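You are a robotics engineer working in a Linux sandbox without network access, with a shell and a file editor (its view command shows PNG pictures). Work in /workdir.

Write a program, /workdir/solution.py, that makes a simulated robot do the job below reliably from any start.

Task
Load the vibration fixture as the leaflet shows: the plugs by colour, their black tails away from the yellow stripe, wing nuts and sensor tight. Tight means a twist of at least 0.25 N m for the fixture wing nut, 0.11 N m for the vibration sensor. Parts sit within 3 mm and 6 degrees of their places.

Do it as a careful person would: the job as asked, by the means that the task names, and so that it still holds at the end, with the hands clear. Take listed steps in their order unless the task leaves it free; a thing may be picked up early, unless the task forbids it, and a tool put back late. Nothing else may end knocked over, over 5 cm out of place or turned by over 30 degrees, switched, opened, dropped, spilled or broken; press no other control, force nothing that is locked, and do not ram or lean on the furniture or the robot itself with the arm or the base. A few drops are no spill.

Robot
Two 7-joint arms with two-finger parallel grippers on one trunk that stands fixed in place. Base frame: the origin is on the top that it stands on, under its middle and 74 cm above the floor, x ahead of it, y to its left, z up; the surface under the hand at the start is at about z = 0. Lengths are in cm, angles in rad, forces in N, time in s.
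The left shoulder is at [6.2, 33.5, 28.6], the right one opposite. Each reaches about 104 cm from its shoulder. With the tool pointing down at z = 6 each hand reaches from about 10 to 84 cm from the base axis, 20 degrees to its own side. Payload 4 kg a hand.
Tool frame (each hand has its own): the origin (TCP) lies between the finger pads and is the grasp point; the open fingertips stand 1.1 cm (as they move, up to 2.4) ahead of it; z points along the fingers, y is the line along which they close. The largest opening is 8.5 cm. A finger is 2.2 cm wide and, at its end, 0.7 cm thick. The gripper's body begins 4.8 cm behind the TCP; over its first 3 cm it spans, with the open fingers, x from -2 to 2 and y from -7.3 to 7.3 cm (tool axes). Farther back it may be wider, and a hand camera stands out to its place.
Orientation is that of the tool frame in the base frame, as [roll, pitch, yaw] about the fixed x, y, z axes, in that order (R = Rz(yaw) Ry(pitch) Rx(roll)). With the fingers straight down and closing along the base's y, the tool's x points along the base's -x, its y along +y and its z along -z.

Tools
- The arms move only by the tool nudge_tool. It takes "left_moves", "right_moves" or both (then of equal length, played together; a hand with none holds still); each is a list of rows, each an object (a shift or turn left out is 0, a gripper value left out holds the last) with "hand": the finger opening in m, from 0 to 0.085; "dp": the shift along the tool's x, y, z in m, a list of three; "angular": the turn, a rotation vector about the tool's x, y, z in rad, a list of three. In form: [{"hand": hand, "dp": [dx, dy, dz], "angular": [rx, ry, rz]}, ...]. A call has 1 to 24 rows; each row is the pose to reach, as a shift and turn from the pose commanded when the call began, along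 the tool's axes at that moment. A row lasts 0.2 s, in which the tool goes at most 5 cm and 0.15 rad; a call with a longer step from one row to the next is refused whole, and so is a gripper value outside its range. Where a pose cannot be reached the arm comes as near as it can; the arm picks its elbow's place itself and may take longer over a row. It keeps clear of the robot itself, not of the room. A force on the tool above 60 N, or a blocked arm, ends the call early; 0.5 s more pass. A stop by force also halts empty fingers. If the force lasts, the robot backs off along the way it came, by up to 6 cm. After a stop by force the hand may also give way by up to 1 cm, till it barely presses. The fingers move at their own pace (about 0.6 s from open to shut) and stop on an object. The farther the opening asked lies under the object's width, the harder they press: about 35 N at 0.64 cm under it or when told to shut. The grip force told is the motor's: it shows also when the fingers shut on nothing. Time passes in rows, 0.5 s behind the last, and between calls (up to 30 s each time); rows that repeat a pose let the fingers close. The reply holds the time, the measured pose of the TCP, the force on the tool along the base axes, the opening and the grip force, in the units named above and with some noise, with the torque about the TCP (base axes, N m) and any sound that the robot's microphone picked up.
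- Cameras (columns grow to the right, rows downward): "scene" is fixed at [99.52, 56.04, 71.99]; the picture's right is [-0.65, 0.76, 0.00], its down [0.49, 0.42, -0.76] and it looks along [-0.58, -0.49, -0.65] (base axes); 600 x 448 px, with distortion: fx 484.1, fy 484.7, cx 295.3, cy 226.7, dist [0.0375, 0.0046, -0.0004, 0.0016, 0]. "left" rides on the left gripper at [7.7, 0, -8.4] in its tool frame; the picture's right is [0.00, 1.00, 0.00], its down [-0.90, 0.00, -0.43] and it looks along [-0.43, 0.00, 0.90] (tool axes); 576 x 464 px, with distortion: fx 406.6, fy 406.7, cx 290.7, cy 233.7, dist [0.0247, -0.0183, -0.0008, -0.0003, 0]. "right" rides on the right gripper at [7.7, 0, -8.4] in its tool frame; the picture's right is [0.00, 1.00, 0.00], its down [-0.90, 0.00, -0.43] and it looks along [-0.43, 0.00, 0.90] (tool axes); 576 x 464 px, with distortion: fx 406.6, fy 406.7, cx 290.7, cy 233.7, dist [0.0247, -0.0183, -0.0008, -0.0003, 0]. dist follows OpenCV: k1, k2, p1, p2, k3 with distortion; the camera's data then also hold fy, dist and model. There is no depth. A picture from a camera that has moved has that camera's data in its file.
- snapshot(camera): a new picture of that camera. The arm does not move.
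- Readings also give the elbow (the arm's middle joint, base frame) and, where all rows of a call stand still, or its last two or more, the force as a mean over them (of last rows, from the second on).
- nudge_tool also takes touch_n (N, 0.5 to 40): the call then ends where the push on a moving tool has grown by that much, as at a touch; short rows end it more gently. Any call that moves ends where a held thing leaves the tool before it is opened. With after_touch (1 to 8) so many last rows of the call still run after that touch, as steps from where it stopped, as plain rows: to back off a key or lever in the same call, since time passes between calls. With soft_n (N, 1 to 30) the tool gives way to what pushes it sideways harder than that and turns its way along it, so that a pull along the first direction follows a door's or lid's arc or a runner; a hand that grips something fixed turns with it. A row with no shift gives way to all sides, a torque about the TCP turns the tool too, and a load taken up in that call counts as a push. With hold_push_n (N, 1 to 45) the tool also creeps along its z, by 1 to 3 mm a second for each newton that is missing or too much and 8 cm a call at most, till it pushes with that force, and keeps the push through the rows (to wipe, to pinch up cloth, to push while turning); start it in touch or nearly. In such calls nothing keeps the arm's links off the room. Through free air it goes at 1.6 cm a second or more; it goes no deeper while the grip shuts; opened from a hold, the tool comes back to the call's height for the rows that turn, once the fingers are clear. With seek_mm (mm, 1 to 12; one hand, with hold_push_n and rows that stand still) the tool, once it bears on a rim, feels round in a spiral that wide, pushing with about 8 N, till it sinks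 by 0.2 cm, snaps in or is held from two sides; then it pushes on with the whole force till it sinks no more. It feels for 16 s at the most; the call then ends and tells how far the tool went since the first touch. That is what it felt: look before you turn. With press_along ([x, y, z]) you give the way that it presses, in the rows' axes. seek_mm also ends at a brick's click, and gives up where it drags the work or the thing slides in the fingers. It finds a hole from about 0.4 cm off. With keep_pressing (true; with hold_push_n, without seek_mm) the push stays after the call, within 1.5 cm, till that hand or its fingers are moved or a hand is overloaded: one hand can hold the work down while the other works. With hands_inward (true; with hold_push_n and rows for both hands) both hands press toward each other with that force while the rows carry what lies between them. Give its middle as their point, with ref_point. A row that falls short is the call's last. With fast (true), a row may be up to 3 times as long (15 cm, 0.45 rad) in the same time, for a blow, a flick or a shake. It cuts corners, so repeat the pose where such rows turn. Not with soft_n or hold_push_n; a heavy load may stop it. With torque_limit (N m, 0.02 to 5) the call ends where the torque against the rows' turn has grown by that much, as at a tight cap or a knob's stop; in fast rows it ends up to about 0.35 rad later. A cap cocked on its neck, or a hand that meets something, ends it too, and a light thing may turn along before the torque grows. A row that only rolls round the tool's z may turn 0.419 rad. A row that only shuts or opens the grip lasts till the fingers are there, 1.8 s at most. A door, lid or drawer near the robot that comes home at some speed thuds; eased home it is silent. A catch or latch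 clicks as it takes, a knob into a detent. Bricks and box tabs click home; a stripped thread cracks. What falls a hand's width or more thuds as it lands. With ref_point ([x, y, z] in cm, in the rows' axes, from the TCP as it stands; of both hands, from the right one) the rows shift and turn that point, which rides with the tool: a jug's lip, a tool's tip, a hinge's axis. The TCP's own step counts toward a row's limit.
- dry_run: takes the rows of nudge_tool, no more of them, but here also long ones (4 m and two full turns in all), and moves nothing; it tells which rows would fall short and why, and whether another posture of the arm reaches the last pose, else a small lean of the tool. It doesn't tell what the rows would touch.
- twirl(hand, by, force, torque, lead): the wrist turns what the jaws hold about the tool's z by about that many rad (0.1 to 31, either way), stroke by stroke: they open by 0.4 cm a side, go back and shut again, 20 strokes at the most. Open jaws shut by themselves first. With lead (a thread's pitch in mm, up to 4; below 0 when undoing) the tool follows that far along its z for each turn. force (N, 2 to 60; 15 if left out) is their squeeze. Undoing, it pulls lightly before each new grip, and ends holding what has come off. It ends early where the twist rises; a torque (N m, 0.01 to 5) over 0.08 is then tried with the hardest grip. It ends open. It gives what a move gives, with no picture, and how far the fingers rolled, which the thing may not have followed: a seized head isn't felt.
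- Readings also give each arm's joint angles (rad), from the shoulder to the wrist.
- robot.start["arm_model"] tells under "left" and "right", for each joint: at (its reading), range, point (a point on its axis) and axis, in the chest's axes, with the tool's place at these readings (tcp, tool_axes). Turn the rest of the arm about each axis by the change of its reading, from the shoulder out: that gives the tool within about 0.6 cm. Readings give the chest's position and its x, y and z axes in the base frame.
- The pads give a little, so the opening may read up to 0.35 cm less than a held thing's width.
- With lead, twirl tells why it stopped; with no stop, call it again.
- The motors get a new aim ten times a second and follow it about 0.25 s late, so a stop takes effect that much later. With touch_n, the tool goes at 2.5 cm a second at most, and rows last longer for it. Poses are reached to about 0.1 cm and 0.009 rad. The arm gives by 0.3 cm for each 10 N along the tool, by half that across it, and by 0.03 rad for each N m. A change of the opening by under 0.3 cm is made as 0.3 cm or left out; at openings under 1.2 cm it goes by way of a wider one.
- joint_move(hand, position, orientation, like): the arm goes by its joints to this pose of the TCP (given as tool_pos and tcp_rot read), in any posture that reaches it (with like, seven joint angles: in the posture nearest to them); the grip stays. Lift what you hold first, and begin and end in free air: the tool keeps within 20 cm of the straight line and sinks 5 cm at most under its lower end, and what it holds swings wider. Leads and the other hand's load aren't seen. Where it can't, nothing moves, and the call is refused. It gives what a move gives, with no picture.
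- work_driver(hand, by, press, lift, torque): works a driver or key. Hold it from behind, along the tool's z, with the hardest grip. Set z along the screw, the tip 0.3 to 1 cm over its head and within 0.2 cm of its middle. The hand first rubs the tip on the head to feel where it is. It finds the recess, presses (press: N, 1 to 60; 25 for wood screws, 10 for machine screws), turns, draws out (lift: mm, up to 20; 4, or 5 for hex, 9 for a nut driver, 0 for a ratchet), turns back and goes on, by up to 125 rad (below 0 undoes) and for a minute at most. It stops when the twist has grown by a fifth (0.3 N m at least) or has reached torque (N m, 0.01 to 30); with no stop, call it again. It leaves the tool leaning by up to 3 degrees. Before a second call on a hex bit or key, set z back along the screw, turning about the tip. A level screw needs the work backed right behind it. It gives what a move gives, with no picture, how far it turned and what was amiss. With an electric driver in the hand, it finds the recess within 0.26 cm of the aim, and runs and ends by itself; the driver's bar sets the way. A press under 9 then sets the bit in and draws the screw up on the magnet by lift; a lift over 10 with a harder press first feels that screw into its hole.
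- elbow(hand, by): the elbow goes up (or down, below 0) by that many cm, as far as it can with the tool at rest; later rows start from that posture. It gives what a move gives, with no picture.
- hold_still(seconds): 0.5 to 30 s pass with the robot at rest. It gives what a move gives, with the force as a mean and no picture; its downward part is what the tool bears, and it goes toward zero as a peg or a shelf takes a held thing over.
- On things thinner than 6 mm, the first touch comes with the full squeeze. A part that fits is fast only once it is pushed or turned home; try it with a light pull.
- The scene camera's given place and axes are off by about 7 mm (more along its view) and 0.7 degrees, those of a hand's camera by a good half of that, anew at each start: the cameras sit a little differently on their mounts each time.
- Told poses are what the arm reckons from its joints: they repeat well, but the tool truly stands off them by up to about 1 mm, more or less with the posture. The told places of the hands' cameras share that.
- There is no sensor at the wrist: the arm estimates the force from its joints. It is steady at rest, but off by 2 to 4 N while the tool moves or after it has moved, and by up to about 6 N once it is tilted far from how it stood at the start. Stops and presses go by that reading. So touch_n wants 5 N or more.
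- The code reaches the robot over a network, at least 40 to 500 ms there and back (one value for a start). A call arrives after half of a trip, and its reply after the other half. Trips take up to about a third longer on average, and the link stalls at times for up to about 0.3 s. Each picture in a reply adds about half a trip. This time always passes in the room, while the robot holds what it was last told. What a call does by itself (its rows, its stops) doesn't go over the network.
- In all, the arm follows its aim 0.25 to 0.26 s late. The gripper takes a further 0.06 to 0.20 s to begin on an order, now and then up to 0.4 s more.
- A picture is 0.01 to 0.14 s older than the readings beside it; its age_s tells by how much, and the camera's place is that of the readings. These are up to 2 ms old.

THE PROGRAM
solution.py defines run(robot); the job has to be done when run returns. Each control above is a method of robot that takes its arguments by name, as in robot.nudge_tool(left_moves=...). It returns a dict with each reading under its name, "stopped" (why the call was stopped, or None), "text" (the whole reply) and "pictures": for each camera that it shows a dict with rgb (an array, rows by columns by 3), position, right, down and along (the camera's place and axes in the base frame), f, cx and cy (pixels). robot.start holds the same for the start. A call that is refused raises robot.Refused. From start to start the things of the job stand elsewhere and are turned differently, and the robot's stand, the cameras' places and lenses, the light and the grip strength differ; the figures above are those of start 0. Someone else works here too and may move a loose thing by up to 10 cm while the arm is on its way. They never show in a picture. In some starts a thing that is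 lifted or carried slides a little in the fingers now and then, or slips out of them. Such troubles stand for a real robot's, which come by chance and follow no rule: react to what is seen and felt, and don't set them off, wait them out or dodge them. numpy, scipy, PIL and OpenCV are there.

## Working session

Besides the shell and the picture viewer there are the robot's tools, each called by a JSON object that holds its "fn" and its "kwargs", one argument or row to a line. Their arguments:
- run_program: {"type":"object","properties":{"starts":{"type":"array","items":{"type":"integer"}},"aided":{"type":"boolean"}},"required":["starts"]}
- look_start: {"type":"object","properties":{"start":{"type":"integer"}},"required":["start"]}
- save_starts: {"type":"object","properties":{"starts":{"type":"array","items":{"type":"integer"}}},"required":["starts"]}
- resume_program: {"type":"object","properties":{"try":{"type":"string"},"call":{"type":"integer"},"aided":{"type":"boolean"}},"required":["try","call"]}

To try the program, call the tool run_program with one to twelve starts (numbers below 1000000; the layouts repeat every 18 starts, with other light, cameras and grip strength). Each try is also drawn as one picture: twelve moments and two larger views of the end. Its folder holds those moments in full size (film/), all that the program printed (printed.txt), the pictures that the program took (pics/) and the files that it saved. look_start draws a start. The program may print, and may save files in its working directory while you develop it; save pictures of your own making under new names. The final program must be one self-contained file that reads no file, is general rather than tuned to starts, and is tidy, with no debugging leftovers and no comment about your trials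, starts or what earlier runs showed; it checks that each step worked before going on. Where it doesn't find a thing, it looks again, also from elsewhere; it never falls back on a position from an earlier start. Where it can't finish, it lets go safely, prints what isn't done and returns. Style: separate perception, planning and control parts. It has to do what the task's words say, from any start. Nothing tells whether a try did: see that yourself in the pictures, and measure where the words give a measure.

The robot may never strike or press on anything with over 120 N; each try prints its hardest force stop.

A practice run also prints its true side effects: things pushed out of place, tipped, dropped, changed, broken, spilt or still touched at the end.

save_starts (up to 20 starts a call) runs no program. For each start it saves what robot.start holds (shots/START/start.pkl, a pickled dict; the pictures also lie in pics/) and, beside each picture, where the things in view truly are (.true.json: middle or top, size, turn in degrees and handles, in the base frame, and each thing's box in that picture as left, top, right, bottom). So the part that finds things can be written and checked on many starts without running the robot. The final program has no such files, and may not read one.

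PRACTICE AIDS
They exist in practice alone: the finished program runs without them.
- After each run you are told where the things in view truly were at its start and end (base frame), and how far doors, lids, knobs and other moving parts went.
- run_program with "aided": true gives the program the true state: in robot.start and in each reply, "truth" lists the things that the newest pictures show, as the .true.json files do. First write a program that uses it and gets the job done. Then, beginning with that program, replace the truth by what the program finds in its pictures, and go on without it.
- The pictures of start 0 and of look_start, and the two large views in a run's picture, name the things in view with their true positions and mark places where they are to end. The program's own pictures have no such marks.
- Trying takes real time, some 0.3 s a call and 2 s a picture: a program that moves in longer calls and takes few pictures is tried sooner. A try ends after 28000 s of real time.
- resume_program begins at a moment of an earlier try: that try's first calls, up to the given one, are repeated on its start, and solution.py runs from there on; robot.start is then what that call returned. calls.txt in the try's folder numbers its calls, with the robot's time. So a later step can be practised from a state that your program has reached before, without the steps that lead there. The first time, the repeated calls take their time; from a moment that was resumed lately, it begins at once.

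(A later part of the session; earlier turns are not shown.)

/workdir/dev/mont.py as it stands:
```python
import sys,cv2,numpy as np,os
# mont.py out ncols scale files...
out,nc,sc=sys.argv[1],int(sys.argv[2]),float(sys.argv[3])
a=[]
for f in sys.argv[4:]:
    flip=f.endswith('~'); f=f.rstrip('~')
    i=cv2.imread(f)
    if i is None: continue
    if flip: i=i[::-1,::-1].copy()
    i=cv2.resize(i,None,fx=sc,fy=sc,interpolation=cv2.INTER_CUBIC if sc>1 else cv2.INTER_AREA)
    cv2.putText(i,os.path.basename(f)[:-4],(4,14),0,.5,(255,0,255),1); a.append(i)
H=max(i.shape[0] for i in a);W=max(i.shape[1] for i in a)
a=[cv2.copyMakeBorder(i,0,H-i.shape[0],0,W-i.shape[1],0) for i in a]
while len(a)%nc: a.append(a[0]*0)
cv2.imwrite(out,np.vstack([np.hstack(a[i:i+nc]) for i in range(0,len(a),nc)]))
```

{"fn": "run_program", "kwargs": {
  "starts": [0,1,2,3,4,5,9,11,12,14,15,16],
  "aided": true
}}

```text
start 0: the program ran to its end; ended at 86 s after 53 calls; force stops 0; side effects: none; picture: runs/020_start0/film.png
truly, at the start (base frame, cm): fixture base middle [44.9, 12.6, 5.7], turned 3.0 degrees; plug saddle middle [68.0, 8.5, 1.8], turned -174.0 degrees; blue field plug middle [24.3, 7.6, 1.4], turned -169.0 degrees; orange field plug middle [17.7, 7.7, 1.4], turned 173.0 degrees; grey field plug middle [5.1, 10.7, 1.4], turned -65.0 degrees; plug saddle middle [65.0, 28.5, 1.8], turned 10.0 degrees; grey field plug middle [20.1, -6.2, 1.4], turned 179.0 degrees; blue field plug middle [9.8, -2.2, 1.4], turned 7.0 degrees; orange field plug middle [27.6, -6.8, 1.4], turned -169.0 degrees; clamp bar middle [66.5, -9.2, 1.0], turned -9.0 degrees; fixture wing nut middle [41.5, 2.2, 0.9], turned 146.0 degrees; fixture wing nut middle [48.3, -6.2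, 0.9], turned -21.0 degrees; vibration sensor middle [33.2, -4.1, 0.9], turned -84.0 degrees; leaflet middle [50.8, -26.5, 13.3], turned 180.0 degrees; patch chart middle [37.0, -50.1, 13.3], turned 0.0 degrees
truly, at the end (base frame, cm): fixture base middle [44.9, 12.6, 5.7], turned 3.0 degrees; plug saddle middle [68.0, 8.5, 1.8], turned -174.0 degrees; blue field plug middle [24.3, 7.6, 1.4], turned -169.0 degrees; orange field plug middle [17.7, 7.7, 1.4], turned 173.0 degrees; grey field plug middle [5.1, 10.7, 1.4], turned -65.0 degrees; plug saddle middle [65.0, 28.5, 1.8], turned 10.0 degrees; grey field plug middle [20.1, -6.2, 1.4], turned 179.0 degrees; blue field plug middle [9.8, -2.2, 1.4], turned 7.0 degrees; orange field plug middle [27.6, -6.8, 1.4], turned -169.0 degrees; clamp bar middle [66.5, -9.2, 1.0], turned -9.0 degrees; fixture wing nut middle [41.5, 2.2, 0.9], turned 146.0 degrees; fixture wing nut middle [48.3, -6.2, 0.9], turned -21.0 degrees; vibration sensor middle [33.2, -4.1, 0.9], turned -84.0 degrees; patch chart middle [37.0, -50.1, 13.3], turned 0.0 degrees

start 1: the program ran to its end; ended at 87 s after 53 calls; force stops 0; side effects: none; picture: runs/020_start1/film.png
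truly, at the start (base frame, cm): fixture base middle [50.3, 19.0, 5.7], turned -64.0 degrees; plug saddle middle [75.6, 19.4, 1.8], turned 6.0 degrees; blue field plug middle [37.4, 5.3, 1.4], turned -179.0 degrees; orange field plug middle [33.2, 16.6, 1.4], turned 133.0 degrees; grey field plug middle [18.2, 19.0, 1.4], turned 141.0 degrees; plug saddle middle [79.1, 6.7, 1.8], turned 175.0 degrees; grey field plug middle [28.2, 4.2, 1.4], turned -179.0 degrees; blue field plug middle [14.5, 5.8, 1.4], turned -133.0 degrees; orange field plug middle [38.7, -8.9, 1.4], turned -141.0 degrees; clamp bar middle [81.4, -5.1, 1.0], turned 170.0 degrees; fixture wing nut middle [65.0, 11.6, 0.9], turned -15.0 degrees; fixture wing nut middle [58.8, -8.2, 0.9], turned -126.0 degrees; vibration sensor middle [48.8, 3.0, 0.9], turned 31.0 degrees; leaflet middle [51.3, -25.8, 13.3], turned 176.0 degrees
truly, at the end (base frame, cm): fixture base middle [50.3, 19.0, 5.7], turned -64.0 degrees; plug saddle middle [75.6, 19.4, 1.8], turned 6.0 degrees; blue field plug middle [37.4, 5.3, 1.4], turned -179.0 degrees; orange field plug middle [33.2, 16.6, 1.4], turned 133.0 degrees; grey field plug middle [18.2, 19.0, 1.4], turned 141.0 degrees; plug saddle middle [79.1, 6.7, 1.8], turned 175.0 degrees; grey field plug middle [28.2, 4.2, 1.4], turned -179.0 degrees; blue field plug middle [14.5, 5.8, 1.4], turned -133.0 degrees; orange field plug middle [38.7, -8.9, 1.4], turned -141.0 degrees; clamp bar middle [81.4, -5.1, 1.0], turned 170.0 degrees; fixture wing nut middle [65.0, 11.6, 0.9], turned -15.0 degrees; fixture wing nut middle [58.8, -8.2, 0.9], turned -126.0 degrees; vibration sensor middle [48.8, 3.0, 0.9], turned 31.0 degrees; patch chart middle [47.0, -50.1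, 13.3], turned 0.0 degrees

start 2: the program ran to its end; ended at 82 s after 49 calls; force stops 0; side effects: none; picture: runs/020_start2/film.png
truly, at the start (base frame, cm): fixture base middle [52.9, 8.2, 5.7], turned -107.0 degrees; plug saddle middle [76.0, 12.7, 1.8], turned -175.0 degrees; blue field plug middle [32.2, 9.9, 1.4], turned -20.0 degrees; orange field plug middle [20.6, 2.1, 1.4], turned 157.0 degrees; grey field plug middle [23.2, 20.5, 1.4], turned 12.0 degrees; plug saddle middle [77.3, 0.9, 1.8], turned -175.0 degrees; grey field plug middle [27.5, -2.4, 1.4], turned -180.0 degrees; blue field plug middle [10.8, -10.8, 1.4], turned -23.0 degrees; orange field plug middle [40.3, -10.2, 1.4], turned 159.0 degrees; clamp bar middle [74.2, -9.1, 1.0], turned 3.0 degrees; fixture wing nut middle [58.3, -10.4, 0.9], turned 133.0 degrees; fixture wing nut middle [47.2, -12.2, 0.9], turned -25.0 degrees; vibration sensor middle [36.1, -1.2, 0.9], turned 24.0 degrees; leaflet middle [49.9, -27.1, 13.3], turned 180.0 degrees; patch chart middle [42.0, -50.1, 13.3], turned 0.0 degrees
truly, at the end (base frame, cm): fixture base middle [52.9, 8.2, 5.7], turned -107.0 degrees; plug saddle middle [76.0, 12.7, 1.8], turned -175.0 degrees; blue field plug middle [32.2, 9.9, 1.4], turned -20.0 degrees; orange field plug middle [20.6, 2.1, 1.4], turned 157.0 degrees; grey field plug middle [23.2, 20.5, 1.4], turned 12.0 degrees; plug saddle middle [77.3, 0.9, 1.8], turned -175.0 degrees; grey field plug middle [27.5, -2.4, 1.4], turned -180.0 degrees; blue field plug middle [10.8, -10.8, 1.4], turned -23.0 degrees; orange field plug middle [40.3, -10.2, 1.4], turned 159.0 degrees; clamp bar middle [74.2, -9.1, 1.0], turned 3.0 degrees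; fixture wing nut middle [58.3, -10.4, 0.9], turned 133.0 degrees; fixture wing nut middle [47.2, -12.2, 0.9], turned -25.0 degrees; vibration sensor middle [36.1, -1.2, 0.9], turned 24.0 degrees; patch chart middle [42.0, -50.1, 13.3], turned 0.0 degrees

start 3: the program ran to its end; ended at 104 s after 51 calls; force stops 0; side effects: none; picture: runs/020_start3/film.png
truly, at the start (base frame, cm): fixture base middle [51.9, 7.4, 5.7], turned 170.0 degrees; plug saddle middle [70.3, 27.4, 1.8], turned -28.0 degrees; blue field plug middle [36.0, 8.1, 1.4], turned 178.0 degrees; orange field plug middle [37.7, 22.4, 1.4], turned -66.0 degrees; grey field plug middle [26.1, 8.7, 1.4], turned 42.0 degrees; plug saddle middle [76.7, 6.1, 1.8], turned -130.0 degrees; grey field plug middle [31.1, -15.9, 1.4], turned -153.0 degrees; blue field plug middle [16.0, 9.9, 1.4], turned -150.0 degrees; orange field plug middle [36.7, -5.2, 1.4], turned 172.0 degrees; clamp bar middle [80.8, -10.5, 1.0], turned -166.0 degrees; fixture wing nut middle [61.0, -5.3, 0.9], turned -137.0 degrees; fixture wing nut middle [59.1, -12.7, 0.9], turned 53.0 degrees; vibration sensor middle [48.1, -8.5, 0.9], turned 10.0 degrees; leaflet middle [60.6, -26.9, 13.3], turned -179.0 degrees; patch chart middle [47.0, -50.1, 13.3], turned 0.0 degrees
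truly, at the end (base frame, cm): fixture base middle [51.9, 7.4, 5.7], turned 170.0 degrees; plug saddle middle [70.3, 27.4, 1.8], turned -28.0 degrees; blue field plug middle [36.0, 8.1, 1.4], turned 178.0 degrees; orange field plug middle [37.7, 22.4, 1.4], turned -66.0 degrees; grey field plug middle [26.1, 8.7, 1.4], turned 42.0 degrees; plug saddle middle [76.7, 6.1, 1.8], turned -130.0 degrees; grey field plug middle [31.1, -15.9, 1.4], turned -153.0 degrees; blue field plug middle [16.0, 9.9, 1.4], turned -150.0 degrees; orange field plug middle [36.7, -5.2, 1.4], turned 172.0 degrees; clamp bar middle [80.8, -10.5, 1.0], turned -166.0 degrees; fixture wing nut middle [61.0, -5.3, 0.9], turned -137.0 degrees; fixture wing nut middle [59.1, -12.7, 0.9], turned 53.0 degrees; vibration sensor middle [48.1, -8.5, 0.9], turned 10.0 degrees; patch chart middle [47.0, -50.1, 13.3], turned 0.0 degrees

start 4: the program ran to its end; ended at 96 s after 53 calls; force stops 0; side effects: none; picture: runs/020_start4/film.png
truly, at the start (base frame, cm): fixture base middle [48.0, 5.0, 5.7], turned -180.0 degrees; plug saddle middle [56.2, 22.4, 1.8], turned 118.0 degrees; blue field plug middle [31.7, 3.2, 1.4], turned 30.0 degrees; orange field plug middle [24.0, 12.0, 1.4], turned 164.0 degrees; grey field plug middle [15.1, 9.1, 1.4], turned -9.0 degrees; plug saddle middle [83.9, 3.3, 1.8], turned 23.0 degrees; grey field plug middle [24.3, -8.2, 1.4], turned -180.0 degrees; blue field plug middle [14.8, -4.3, 1.4], turned 33.0 degrees; orange field plug middle [31.9, -7.4, 1.4], turned 122.0 degrees; clamp bar middle [67.2, 1.7, 1.0], turned -89.0 degrees; fixture wing nut middle [43.7, -11.5, 0.9], turned 143.0 degrees; fixture wing nut middle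 [46.7, -5.9, 0.9], turned -144.0 degrees; vibration sensor middle [40.7, -6.0, 0.9], turned -157.0 degrees; leaflet middle [48.0, -26.9, 13.3], turned -180.0 degrees; patch chart middle [42.0, -50.1, 13.3], turned 0.0 degrees
truly, at the end (base frame, cm): fixture base middle [48.0, 5.0, 5.7], turned -180.0 degrees; plug saddle middle [56.2, 22.4, 1.8], turned 118.0 degrees; blue field plug middle [31.7, 3.2, 1.4], turned 30.0 degrees; orange field plug middle [24.0, 12.0, 1.4], turned 164.0 degrees; grey field plug middle [15.1, 9.1, 1.4], turned -9.0 degrees; plug saddle middle [83.9, 3.3, 1.8], turned 23.0 degrees; grey field plug middle [24.3, -8.2, 1.4], turned -180.0 degrees; blue field plug middle [14.8, -4.3, 1.4], turned 33.0 degrees; orange field plug middle [31.9, -7.4, 1.4], turned 122.0 degrees; clamp bar middle [67.2, 1.7, 1.0], turned -89.0 degrees; fixture wing nut middle [43.7, -11.5, 0.9], turned 143.0 degrees; fixture wing nut middle [46.7, -5.9, 0.9], turned -144.0 degrees; vibration sensor middle [40.7, -6.0, 0.9], turned -157.0 degrees; patch chart middle [42.0, -50.1, 13.3], turned 0.0 degrees

start 5: the program ran to its end; ended at 89 s after 51 calls; force stops 0; side effects: none; picture: runs/020_start5/film.png
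truly, at the start (base frame, cm): fixture base middle [51.6, 19.5, 5.7], turned 114.0 degrees; plug saddle middle [78.2, 13.2, 1.8], turned -37.0 degrees; blue field plug middle [34.0, 13.0, 1.4], turned 68.0 degrees; orange field plug middle [23.9, 4.9, 1.4], turned 99.0 degrees; grey field plug middle [20.0, 22.1, 1.4], turned -61.0 degrees; plug saddle middle [72.0, 1.3, 1.8], turned 180.0 degrees; grey field plug middle [24.6, -9.1, 1.4], turned 176.0 degrees; blue field plug middle [11.9, -8.9, 1.4], turned -118.0 degrees; orange field plug middle [30.2, -10.1, 1.4], turned -165.0 degrees; clamp bar middle [79.1, -8.3, 1.0], turned -159.0 degrees; fixture wing nut middle [55.0, -0.5, 0.9], turned -23.0 degrees; fixture wing nut middle [61.0, -10.5, 0.9], turned 125.0 degrees; vibration sensor middle [40.4, -1.6, 0.9], turned 59.0 degrees; leaflet middle [46.8, -27.2, 13.3], turned -179.0 degrees
truly, at the end (base frame, cm): fixture base middle [51.6, 19.5, 5.7], turned 114.0 degrees; plug saddle middle [78.2, 13.2, 1.8], turned -37.0 degrees; blue field plug middle [34.0, 13.0, 1.4], turned 68.0 degrees; orange field plug middle [23.9, 4.9, 1.4], turned 99.0 degrees; grey field plug middle [20.0, 22.1, 1.4], turned -61.0 degrees; plug saddle middle [72.0, 1.3, 1.8], turned 180.0 degrees; grey field plug middle [24.6, -9.1, 1.4], turned 176.0 degrees; blue field plug middle [11.9, -8.9, 1.4], turned -118.0 degrees; orange field plug middle [30.2, -10.1, 1.4], turned -165.0 degrees; clamp bar middle [79.1, -8.3, 1.0], turned -159.0 degrees; fixture wing nut middle [55.0, -0.5, 0.9], turned -23.0 degrees; fixture wing nut middle [61.0, -10.5, 0.9], turned 125.0 degrees; vibration sensor middle [40.4, -1.6, 0.9], turned 59.0 degrees; patch chart middle [42.0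, -50.1, 13.3], turned 0.0 degrees

start 9: the program ran to its end; ended at 110 s after 55 calls; force stops 0; side effects: none; picture: runs/020_start9/film.png
truly, at the start (base frame, cm): fixture base middle [48.0, 5.0, 5.7], turned -180.0 degrees; plug saddle middle [71.5, 25.7, 1.8], turned -161.0 degrees; blue field plug middle [41.3, 24.8, 1.4], turned 93.0 degrees; orange field plug middle [23.5, 8.0, 1.4], turned 122.0 degrees; grey field plug middle [27.1, 19.7, 1.4], turned -83.0 degrees; plug saddle middle [73.7, 8.9, 1.8], turned -173.0 degrees; grey field plug middle [23.2, -8.8, 1.4], turned -168.0 degrees; blue field plug middle [11.2, 8.5, 1.4], turned -61.0 degrees; orange field plug middle [32.2, -1.4, 1.4], turned -12.0 degrees; clamp bar middle [74.1, -21.7, 1.0], turned 112.0 degrees; fixture wing nut middle [63.0, -0.9, 0.9], turned 157.0 degrees; fixture wing nut middle [53.5, -5.0, 0.9], turned 22.0 degrees; vibration sensor middle [41.4, -8.3, 0.9], turned 180.0 degrees; leaflet middle [42.7, -26.7, 13.3], turned 178.0 degrees; patch chart middle [42.0, -50.1, 13.3], turned 0.0 degrees
truly, at the end (base frame, cm): fixture base middle [48.0, 5.0, 5.7], turned -180.0 degrees; plug saddle middle [71.5, 25.7, 1.8], turned -161.0 degrees; blue field plug middle [41.3, 24.8, 1.4], turned 93.0 degrees; orange field plug middle [23.5, 8.0, 1.4], turned 122.0 degrees; grey field plug middle [27.1, 19.7, 1.4], turned -83.0 degrees; plug saddle middle [73.7, 8.9, 1.8], turned -173.0 degrees; grey field plug middle [23.2, -8.8, 1.4], turned -168.0 degrees; blue field plug middle [11.2, 8.5, 1.4], turned -61.0 degrees; orange field plug middle [32.2, -1.4, 1.4], turned -12.0 degrees; clamp bar middle [74.1, -21.7, 1.0], turned 112.0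 degrees; fixture wing nut middle [63.0, -0.9, 0.9], turned 157.0 degrees; fixture wing nut middle [53.5, -5.0, 0.9], turned 22.0 degrees; vibration sensor middle [41.4, -8.3, 0.9], turned 180.0 degrees; patch chart middle [42.0, -50.1, 13.3], turned 0.0 degrees

start 11: the program ran to its end; ended at 125 s after 74 calls; force stops 0; side effects: none; picture: runs/020_start11/film.png
truly, at the start (base frame, cm): fixture base middle [22.2, -15.1, 5.7], turned -141.0 degrees; plug saddle middle [14.0, 9.8, 1.8], turned 120.0 degrees; blue field plug middle [25.6, -30.1, 1.4], turned 82.0 degrees; orange field plug middle [31.9, -38.3, 1.4], turned 18.0 degrees; grey field plug middle [27.0, -54.1, 1.4], turned 32.0 degrees; plug saddle middle [27.3, 9.4, 1.8], turned -90.0 degrees; grey field plug middle [45.7, -42.0, 1.4], turned -110.0 degrees; blue field plug middle [36.8, -50.1, 1.4], turned -113.0 degrees; orange field plug middle [45.4, -33.8, 1.4], turned 107.0 degrees; clamp bar middle [49.5, 13.8, 1.0], turned -158.0 degrees; fixture wing nut middle [48.9, 0.1, 0.9], turned 6.0 degrees; fixture wing nut middle [45.0, -15.5, 1.0], turned -122.0 degrees; vibration sensor middle [45.0, -25.8, 0.9], turned 31.0 degrees; leaflet middle [62.1, -25.5, 13.3], turned -89.0 degrees
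truly, at the end (base frame, cm): fixture base middle [22.2, -15.1, 5.7], turned -141.0 degrees; plug saddle middle [14.0, 9.8, 1.8], turned 120.0 degrees; blue field plug middle [25.6, -30.1, 1.4], turned 82.0 degrees; orange field plug middle [31.9, -38.3, 1.4], turned 18.0 degrees; grey field plug middle [27.0, -54.1, 1.4], turned 32.0 degrees; plug saddle middle [27.3, 9.4, 1.8], turned -90.0 degrees; grey field plug middle [45.7, -42.0, 1.4], turned -110.0 degrees; blue field plug middle [36.8, -50.1, 1.4], turned -113.0 degrees; orange field plug middle [45.4, -33.8, 1.4], turned 107.0 degrees; clamp bar middle [49.5, 13.8, 1.0], turned -158.0 degrees; fixture wing nut middle [48.9, 0.1, 0.9], turned 6.0 degrees; fixture wing nut middle [45.0, -15.5, 1.0], turned -122.0 degrees; vibration sensor middle [45.0, -25.8, 0.9], turned 31.0 degrees; connector holder middle [28.5, 42.0, 1.3], turned -90.0 degrees; clamp knob middle [41.0, 44.0, 1.0], turned -90.0 degrees

start 12: the program ran to its end; ended at 87 s after 49 calls; force stops 0; side effects: none; picture: runs/020_start12/film.png
truly, at the start (base frame, cm): fixture base middle [47.8, 12.4, 5.7], turned -115.0 degrees; plug saddle middle [74.7, 15.2, 1.8], turned -87.0 degrees; blue field plug middle [30.3, 7.1, 1.4], turned -68.0 degrees; orange field plug middle [24.5, 22.2, 1.4], turned -63.0 degrees; grey field plug middle [16.5, 18.4, 1.4], turned -1.0 degrees; plug saddle middle [65.2, 5.0, 1.8], turned -99.0 degrees; grey field plug middle [22.2, -5.7, 1.4], turned 173.0 degrees; blue field plug middle [13.7, 3.8, 1.4], turned -36.0 degrees; orange field plug middle [31.9, -3.2, 1.4], turned 170.0 degrees; clamp bar middle [77.0, -11.1, 1.0], turned 3.0 degrees; fixture wing nut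 middle [58.6, -11.3, 0.9], turned 58.0 degrees; fixture wing nut middle [42.1, -11.3, 0.9], turned 167.0 degrees; vibration sensor middle [49.4, -5.3, 0.9], turned 102.0 degrees; leaflet middle [41.6, -27.3, 13.3], turned 180.0 degrees
truly, at the end (base frame, cm): fixture base middle [47.8, 12.4, 5.7], turned -115.0 degrees; plug saddle middle [74.7, 15.2, 1.8], turned -87.0 degrees; blue field plug middle [30.3, 7.1, 1.4], turned -68.0 degrees; orange field plug middle [24.5, 22.2, 1.4], turned -63.0 degrees; grey field plug middle [16.5, 18.4, 1.4], turned -1.0 degrees; plug saddle middle [65.2, 5.0, 1.8], turned -99.0 degrees; grey field plug middle [22.2, -5.7, 1.4], turned 173.0 degrees; blue field plug middle [13.7, 3.8, 1.4], turned -36.0 degrees; orange field plug middle [31.9, -3.2, 1.4], turned 170.0 degrees; clamp bar middle [77.0, -11.1, 1.0], turned 3.0 degrees; fixture wing nut middle [58.6, -11.3, 0.9], turned 58.0 degrees; fixture wing nut middle [42.1, -11.3, 0.9], turned 167.0 degrees; vibration sensor middle [49.4, -5.3, 0.9], turned 102.0 degrees; patch chart middle [42.0, -50.1, 13.3], turned 0.0 degrees

start 14: the program ran to its end; ended at 136 s after 76 calls; force stops 0; side effects: none; picture: runs/020_start14/film.png
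truly, at the start (base frame, cm): fixture base middle [19.6, -3.4, 5.7], turned 174.0 degrees; plug saddle middle [23.8, 15.5, 1.8], turned 94.0 degrees; blue field plug middle [12.0, -22.4, 1.4], turned 57.0 degrees; orange field plug middle [26.4, -30.3, 1.4], turned -71.0 degrees; grey field plug middle [19.8, -41.0, 1.4], turned -171.0 degrees; plug saddle middle [33.1, 21.9, 1.8], turned -89.0 degrees; grey field plug middle [42.2, -27.1, 1.4], turned -110.0 degrees; blue field plug middle [32.0, -39.9, 1.4], turned -108.0 degrees; orange field plug middle [28.5, -16.4, 1.4], turned 33.0 degrees; clamp bar middle [48.3, 22.3, 1.0], turned 39.0 degrees; fixture wing nut middle [39.1, -3.4, 0.9], turned 88.0 degrees; fixture wing nut middle [44.5, -3.3, 1.0], turned -115.0 degrees; vibration sensor middle [40.3, -14.2, 0.9], turned -107.0 degrees; leaflet middle [59.6, -14.7, 13.3], turned -90.0 degrees
truly, at the end (base frame, cm): fixture base middle [19.6, -3.4, 5.7], turned 174.0 degrees; plug saddle middle [23.8, 15.5, 1.8], turned 94.0 degrees; blue field plug middle [12.0, -22.4, 1.4], turned 57.0 degrees; orange field plug middle [26.4, -30.3, 1.4], turned -71.0 degrees; grey field plug middle [19.8, -41.0, 1.4], turned -171.0 degrees; plug saddle middle [33.1, 21.9, 1.8], turned -89.0 degrees; grey field plug middle [42.2, -27.1, 1.4], turned -110.0 degrees; blue field plug middle [32.0, -39.9, 1.4], turned -108.0 degrees; orange field plug middle [28.5, -16.4, 1.4], turned 33.0 degrees; clamp bar middle [48.3, 22.3, 1.0], turned 39.0 degrees; fixture wing nut middle [39.1, -3.4, 0.9], turned 88.0 degrees; fixture wing nut middle [44.5, -3.3, 1.0], turned -115.0 degrees; vibration sensor middle [40.3, -14.2, 0.9], turned -107.0 degrees

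start 15: the program ran to its end; ended at 118 s after 78 calls; force stops 0; side effects: none; picture: runs/020_start15/film.png
truly, at the start (base frame, cm): fixture base middle [20.9, 3.6, 5.7], turned -27.0 degrees; plug saddle middle [19.5, 23.0, 1.8], turned 0.0 degrees; blue field plug middle [17.3, -19.4, 1.4], turned 150.0 degrees; orange field plug middle [27.6, -19.0, 1.4], turned -89.0 degrees; grey field plug middle [25.7, -32.5, 1.4], turned 140.0 degrees; plug saddle middle [26.5, 35.6, 1.8], turned 171.0 degrees; grey field plug middle [38.0, -24.5, 1.4], turned -106.0 degrees; blue field plug middle [49.1, -26.8, 1.4], turned -61.0 degrees; orange field plug middle [41.2, -11.6, 1.4], turned -95.0 degrees; clamp bar middle [42.2, 29.1, 1.0], turned -102.0 degrees; fixture wing nut middle [46.3, 6.9, 0.9], turned 82.0 degrees; fixture wing nut middle [36.3, 14.7, 0.9], turned 71.0 degrees; vibration sensor middle [40.0, -5.8, 0.9], turned -24.0 degrees; leaflet middle [61.9, 3.0, 13.3], turned -90.0 degrees
truly, at the end (base frame, cm): fixture base middle [20.9, 3.6, 5.7], turned -27.0 degrees; plug saddle middle [19.5, 23.0, 1.8], turned 0.0 degrees; blue field plug middle [17.3, -19.4, 1.4], turned 150.0 degrees; orange field plug middle [27.6, -19.0, 1.4], turned -89.0 degrees; grey field plug middle [25.7, -32.5, 1.4], turned 140.0 degrees; plug saddle middle [26.5, 35.6, 1.8], turned 171.0 degrees; grey field plug middle [38.0, -24.5, 1.4], turned -106.0 degrees; blue field plug middle [49.1, -26.8, 1.4], turned -61.0 degrees; orange field plug middle [41.2, -11.6, 1.4], turned -95.0 degrees; clamp bar middle [42.2, 29.1, 1.0], turned -102.0 degrees; fixture wing nut middle [46.3, 6.9, 0.9], turned 82.0 degrees; fixture wing nut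 middle [36.3, 14.7, 0.9], turned 71.0 degrees; vibration sensor middle [40.0, -5.8, 0.9], turned -24.0 degrees; unpolished connector middle [30.9, 57.5, 4.4], turned -90.0 degrees; unpolished connector middle [26.1, 57.5, 4.4], turned -90.0 degrees; connector holder middle [28.5, 62.0, 1.3], turned -90.0 degrees

start 16: the program ran to its end; ended at 85 s after 49 calls; force stops 0; side effects: none; picture: runs/020_start16/film.png
truly, at the start (base frame, cm): fixture base middle [38.3, 15.7, 5.7], turned -100.0 degrees; plug saddle middle [56.1, 19.0, 1.8], turned -67.0 degrees; blue field plug middle [34.6, 0.1, 1.4], turned -89.0 degrees; orange field plug middle [21.2, 8.6, 1.4], turned 171.0 degrees; grey field plug middle [20.7, 17.9, 1.4], turned -113.0 degrees; plug saddle middle [60.8, 0.4, 1.8], turned 157.0 degrees; grey field plug middle [13.5, 6.7, 1.4], turned -161.0 degrees; blue field plug middle [14.0, -6.1, 1.4], turned -138.0 degrees; orange field plug middle [27.6, -9.2, 1.4], turned -142.0 degrees; clamp bar middle [65.3, -10.7, 1.0], turned -172.0 degrees; fixture wing nut middle [51.0, -10.3, 0.9], turned -55.0 degrees; fixture wing nut middle [45.3, -8.3, 0.9], turned -1.0 degrees; vibration sensor middle [42.4, -2.1, 0.9], turned 94.0 degrees; leaflet middle [42.0, -26.4, 13.3], turned 180.0 degrees
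truly, at the end (base frame, cm): fixture base middle [38.3, 15.7, 5.7], turned -100.0 degrees; plug saddle middle [56.1, 19.0, 1.8], turned -67.0 degrees; blue field plug middle [34.6, 0.1, 1.4], turned -89.0 degrees; orange field plug middle [21.2, 8.6, 1.4], turned 171.0 degrees; grey field plug middle [20.7, 17.9, 1.4], turned -113.0 degrees; plug saddle middle [60.8, 0.4, 1.8], turned 157.0 degrees; grey field plug middle [13.5, 6.7, 1.4], turned -161.0 degrees; blue field plug middle [14.0, -6.1, 1.4], turned -138.0 degrees; orange field plug middle [27.6, -9.2, 1.4], turned -142.0 degrees; clamp bar middle [65.3, -10.7, 1.0], turned -172.0 degrees; fixture wing nut middle [51.0, -10.3, 0.9], turned -55.0 degrees; fixture wing nut middle [45.3, -8.3, 0.9], turned -1.0 degrees; vibration sensor middle [42.4, -2.1, 0.9], turned 94.0 degrees; patch chart middle [37.0, -50.1, 13.3], turned 0.0 degrees
```

```bash
cd /workdir; cut -c1-200 runs/020_start14/log.txt; cat > dev/pk.py <<'EOF'
import sys,pickle,cv2,glob,os
for f in sys.argv[1:]:
    cv2.imwrite(f[:-4]+'.png',pickle.load(open(f,'rb'))['pic']['rgb'][...,::-1])
EOF
python dev/pk.py runs/020_*/*.pkl; R=runs/020_start; python dev/mont.py pics/m.png 4 0.68 ${R}1/left_survey?.png ${R}1/right_survey0.png ${R}3/right_survey[12].png ${R}11/right_survey[12].png ${R}5/left_cal[0234].png ${R}14/right_cal[01].png ${R}12/left_near[01].png
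```

```text
None [-0.627  0.026  0.122  1.471 -0.002  1.646  0.014] 9.3
None [-0.482  0.026  0.278  1.473 -0.009  1.648  0.016] 19.2
left 14 0.0 [64.9 13.1 39.1] None [ 0.34  0.42  0.    1.14  0.    1.13 -0.  ] [ 0.131  0.449 -0.33   1.129  0.185  1.143 -0.103] 23.6
left 7 0.0 [39.  17.5 39.1] None [ 0.46 -0.19  0.    1.85  0.    1.04 -0.  ] [-0.014 -0.209 -0.326  1.855 -0.145  1.038  0.178] 26.4
left 8 0.0 [20.   3.7 40. ] None [ 1.14 -0.15  0.    1.72  0.    1.32 -0.  ] [ 0.232 -0.194 -0.681  1.712 -0.176  1.344  0.241] 30.1
left 17 0.0 [19.6 -3.4 24. ] None [1.22 0.27 0.   1.77 0.   1.1  2.  ] [ 0.508  0.421 -0.976  1.761  0.379  1.159  1.627] 34.9
left 15 0.0 [19.6 -3.4 24. ] None [ 1.22  0.27  0.    1.77  0.    1.1  -0.  ] [ 0.826  0.307 -0.497  1.765  0.161  1.114 -0.15 ] 39.3
left 15 0.0 [19.6 -3.4 24. ] None [ 1.22  0.27  0.    1.77 -0.    1.1  -2.  ] [ 1.107  0.264 -0.127  1.784  0.035  1.093 -2.021] 43.9
left 8 0.0 [19.6 -3.4 17. ] None [ 1.22  0.36  0.    1.89 -0.    0.88 -1.  ] [ 0.967  0.379 -0.319  1.901  0.15   0.883 -1.134] 47.1
left 8 0.0 [13.  -5.8 26. ] None [ 1.4   0.26  0.    1.71 -0.    1.17 -0.18] [ 0.934  0.309 -0.595  1.705  0.183  1.185 -0.353] 50.2
left 4 0.0 [26.2 -1.  26. ] None [1.05 0.26 0.   1.71 0.   1.17 0.18] [ 0.635  0.304 -0.522  1.702  0.162  1.182  0.023] 53.2
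settle [-0.071  0.008 -0.01 ] [ 0.082 -0.032 -0.07 ] [-0.02  -0.016  0.07 ] [-0.018  0.038 -0.04 ] [-0.017  0.006 -0.04 ]
settle [-0.018  0.007 -0.03 ] [ 0.059 -0.029 -0.02 ] [-0.092 -0.052  0.01 ] [0.061 0.025 0.03 ] [ 0.049 -0.001  0.06 ]
settle [-0.037 -0.031 -0.05 ] [-0.023 -0.069  0.05 ] [ 0.075  0.073 -0.07 ] [-0.078 -0.004  0.04 ] [-0.078 -0.004  0.05 ]
left 9 0.0 [39.1 -3.4 11. ] None [ 0.84  0.65  0.    1.62 -0.    0.87 -0.8 ] [ 0.745  0.649 -0.131  1.63   0.101  0.869 -0.878] 74.3
left 2 0.0 [44.5 -3.3 11. ] None [ 0.77  0.72  0.    1.48 -0.    0.95 -0.8 ] [ 0.689  0.717 -0.106  1.482  0.086  0.948 -0.855] 76.2
left 17 0.01 [30. 55. 42.] None [-0.73  0.02  0.    1.48  0.    1.64 -0.  ] [-0.213  0.016  0.545  1.484 -0.005  1.642  0.021] 81.7
right 20 0.05 [ 23.4 -16.7  40. ] None [ 0.78 -0.37 -0.    1.87 -0.    1.39  0.  ] [ 0.133 -0.396 -0.314  1.861 -0.202  1.429  0.346] 86.6
right 8 0.0 [ 42.7 -35.2  40. ] None [-0.05 -0.06 -0.    1.65 -0.    1.31  0.  ] [-0.155 -0.049 -0.079  1.639 -0.012  1.306  0.024] 89.8
right 6 0.0 [ 51.9 -15.2  39.1] None [ 0.38  0.11 -0.    1.57 -0.    1.02  0.  ] [ 0.103  0.126 -0.3    1.559  0.051  1.019 -0.026] 92.5
right 12 0.0 [19.6 -3.4 24. ] None [ 1.15  0.13 -0.    1.95  0.    1.06 -2.  ] [ 0.665  0.157 -0.545  1.946  0.098  1.063 -2.096] 96.5
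right 15 0.0 [19.6 -3.4 24. ] None [ 1.15  0.13 -0.    1.95 -0.    1.06  0.  ] [ 0.374  0.215 -0.899  1.939  0.192  1.073 -0.195] 100.9
right 15 0.0 [19.6 -3.4 24. ] None [ 1.15  0.13 -0.    1.95 -0.    1.06  2.  ] [ 0.093  0.48  -1.45   1.936  0.517  1.192  1.424] 105.4
right 8 0.0 [19.6 -3.4 17. ] None [ 1.15  0.24 -0.    2.09 -0.    0.82  1.  ] [ 0.375  0.408 -0.995  2.065  0.442  0.901  0.538] 108.5
right 8 0.0 [26.  -6.2 26. ] None [ 0.94  0.12 -0.    1.89 -0.    1.13  0.21] [ 0.223  0.187 -0.812  1.876  0.147  1.134  0.059] 111.5
right 4 0.0 [13.2 -0.6 26. ] None [ 1.36  0.12 -0.    1.89 -0.    1.13 -0.21] [ 0.583  0.206 -0.906  1.878  0.18   1.141 -0.394] 113.9
settle [-0.065  0.03  -0.01 ] [ 0.086 -0.048  0.   ] [-0.028  0.014 -0.02 ] [-0.005 -0.007  0.01 ] [-0.009 -0.016  0.02 ]
settle [ 0.062 -0.071  0.03 ] [-0.054  0.111 -0.02 ] [ 0.     0.011 -0.03 ] [ 0.04  -0.072 -0.03 ] [-0.036 -0.072  0.03 ]
settle [-0.029  0.     0.03 ] [-0.034  0.013 -0.01 ] [0.041 0.035 0.   ] [ 0.054 -0.059  0.01 ] [ 0.024 -0.002 -0.04 ]
right 16 0.0 [ 30. -55.  42.] None [-0.74  0.02 -0.    1.48 -0.    1.64  0.  ] [-0.414  0.021  0.346  1.478 -0.007  1.644  0.023] 135.9
```

View /workdir/pics/m.png

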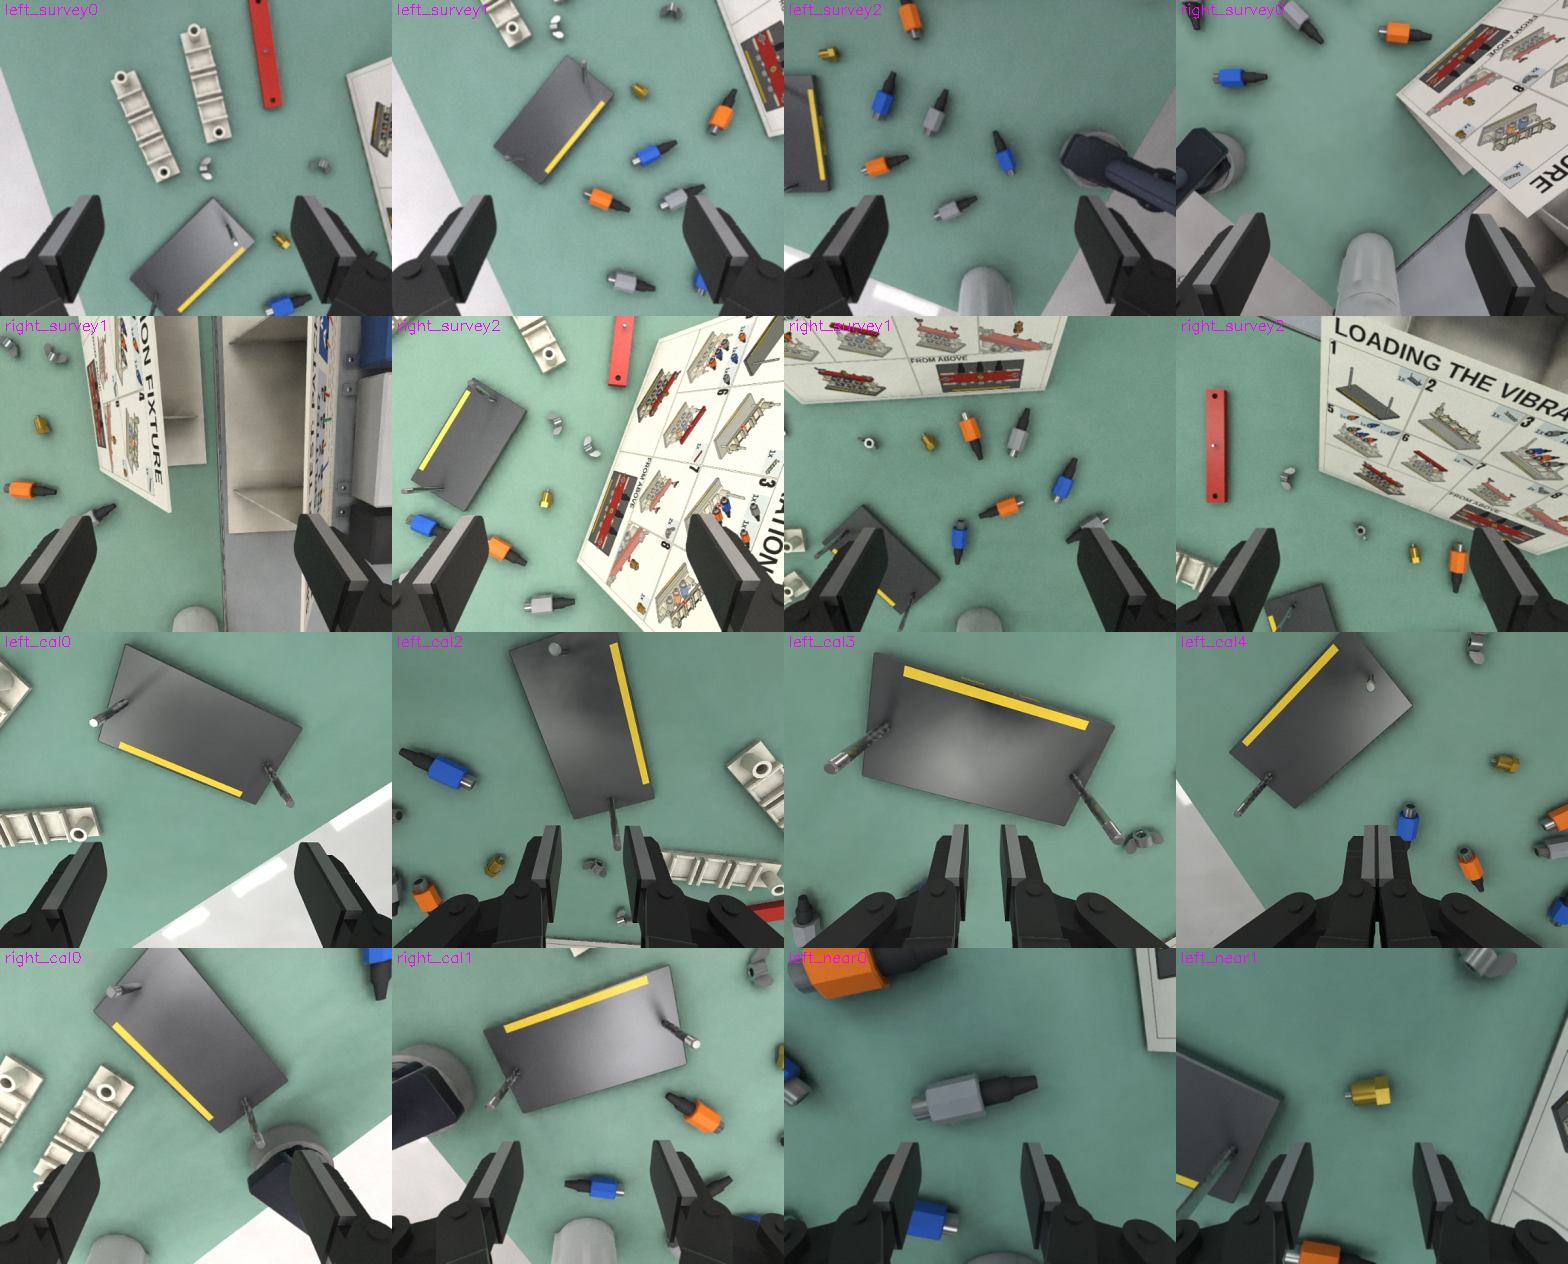

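```bash
cd /workdir; cat > dev/colstat.py <<'EOF'
import sys,glob,pickle,numpy as np,cv2,collections
def proj(p,P):
    R=np.array([p['right'],p['down'],p['along']]); c=(P-p['position'])@R.T
    return np.c_[p['f']*c[:,0]/c[:,2]+p['cx'],p['f']*c[:,1]/c[:,2]+p['cy']]
S=collections.defaultdict(list); mats=[]
for f in sorted(glob.glob('runs/020_*/*.pkl')):
    d=pickle.load(open(f,'rb')); p=d['pic']; im=p['rgb'].astype(np.float32)
    L=np.log(cv2.GaussianBlur(im,(0,0),.8)+8); g=L[...,1]-L[...,0]; m=(g>.15)&(L[...,1]>L[...,2])&(im[...,1]>40)
    mat=np.median(L[m],0); mats.append([*(np.exp(mat)-8),mat[0]-mat[1],mat[2]-mat[1]]); L=L-mat
    F=np.dstack([L[...,0]-L[...,1],L[...,2]-L[...,1],L.mean(2)])
    mm=cv2.erode(m.astype(np.uint8),np.ones((5,5)))>0
    S['mat']+=list(F[mm][::2000])
    for t in d['truth']:
        a=np.radians(t['yaw']); R=np.array([[np.cos(a),-np.sin(a),0],[np.sin(a),np.cos(a),0],[0,0,1]]); c=np.array([*t['centre'][:2],0]); n=t['name']; q=[]
        if 'field plug' in n: q=[(n.split()[0],[0,-1.25+k,2.6]) for k in(-.7,0,.7)]+[('tail',[0,1.6,2])]
        if 'saddle' in n: q=[('white',[k,0,.8]) for k in (-6,-4.6,0,4.6,2.3)]
        if 'clamp bar' in n: q=[('red',[k,0,1.2]) for k in (-5,5)]
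        if 'base' in n: q=[('base',[k,j,1.4]) for k in (-5,0,5) for j in (-1,3)]+[('yellow',[0,-4.6,1.4])]
        if 'sensor' in n: q=[('brass',[0,0,1.2])]
        if n=='leaflet': q=[('leaf',[k,-9.65+j*.5,j*.87]) for k in (-15,-5,5,15) for j in (3,9,15)]
        for name,P in q:
            u,v=proj(p,(c+R@P)[None])[0]
            if 5<u<570 and 5<v<300: S[name].append(F[int(v+.5),int(u+.5)])
np.set_printoptions(precision=2,suppress=True,linewidth=200)
print('mat rgb',np.percentile(mats,[0,10,50,90,100],axis=0))
for k,v in S.items():
    v=np.array(v); print(k.ljust(7),len(v),*[np.percentile(v[:,i],[2,10,50,90,98]) for i in range(3)])
EOF
python dev/colstat.py
```

```text
mat rgb [[ 92.72 117.69 104.17  -0.3   -0.18]
 [100.05 130.9  114.93  -0.29  -0.15]
 [113.27 146.21 130.17  -0.23  -0.11]
 [140.11 175.35 155.82  -0.2   -0.07]
 [162.39 210.33 191.14  -0.16  -0.06]]
mat     14803 [-0.02 -0.01  0.    0.01  0.02] [-0.02 -0.01  0.    0.01  0.02] [-0.37 -0.14  0.    0.06  0.1 ]
base    746 [0.17 0.18 0.22 0.24 0.26] [0.05 0.08 0.11 0.15 0.17] [-0.62 -0.51 -0.29  0.06  0.19]
yellow  123 [0.2  0.23 0.34 0.4  0.4 ] [-1.08 -1.   -0.68  0.06  0.12] [-0.56 -0.31  0.08  0.19  0.24]
white   299 [0.21 0.24 0.26 0.27 0.28] [-0.03 -0.    0.02  0.03  0.07] [-0.32 -0.07  0.37  0.45  0.49]
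brass   84 [0.15 0.31 0.42 0.46 0.48] [-0.84 -0.77 -0.69 -0.48 -0.14] [-0.71 -0.61 -0.39  0.03  0.14]
blue    227 [-0.38 -0.35 -0.29 -0.2  -0.16] [0.51 0.68 0.72 0.75 0.76] [-0.38 -0.31 -0.24 -0.18 -0.14]
tail    238 [0.05 0.18 0.23 0.25 0.39] [-0.01  0.08  0.12  0.14  0.17] [-1.14 -1.03 -0.88 -0.78 -0.51]
grey    159 [0.2  0.21 0.22 0.23 0.24] [0.1  0.11 0.12 0.13 0.13] [-0.11  0.05  0.13  0.2   0.22]
orange  291 [0.64 0.73 0.86 0.91 0.93] [-0.94 -0.87 -0.78 -0.65 -0.54] [-0.32 -0.26 -0.16 -0.07 -0.03]
leaf    269 [0.2  0.23 0.25 0.39 1.03] [-0.07  0.01  0.05  0.08  0.23] [-0.75 -0.54  0.32  0.45  0.48]
red     54 [0.92 1.02 1.31 1.38 1.42] [-0.05 -0.04 -0.01  0.04  0.07] [-0.55 -0.52 -0.38 -0.18 -0.1 ]
```

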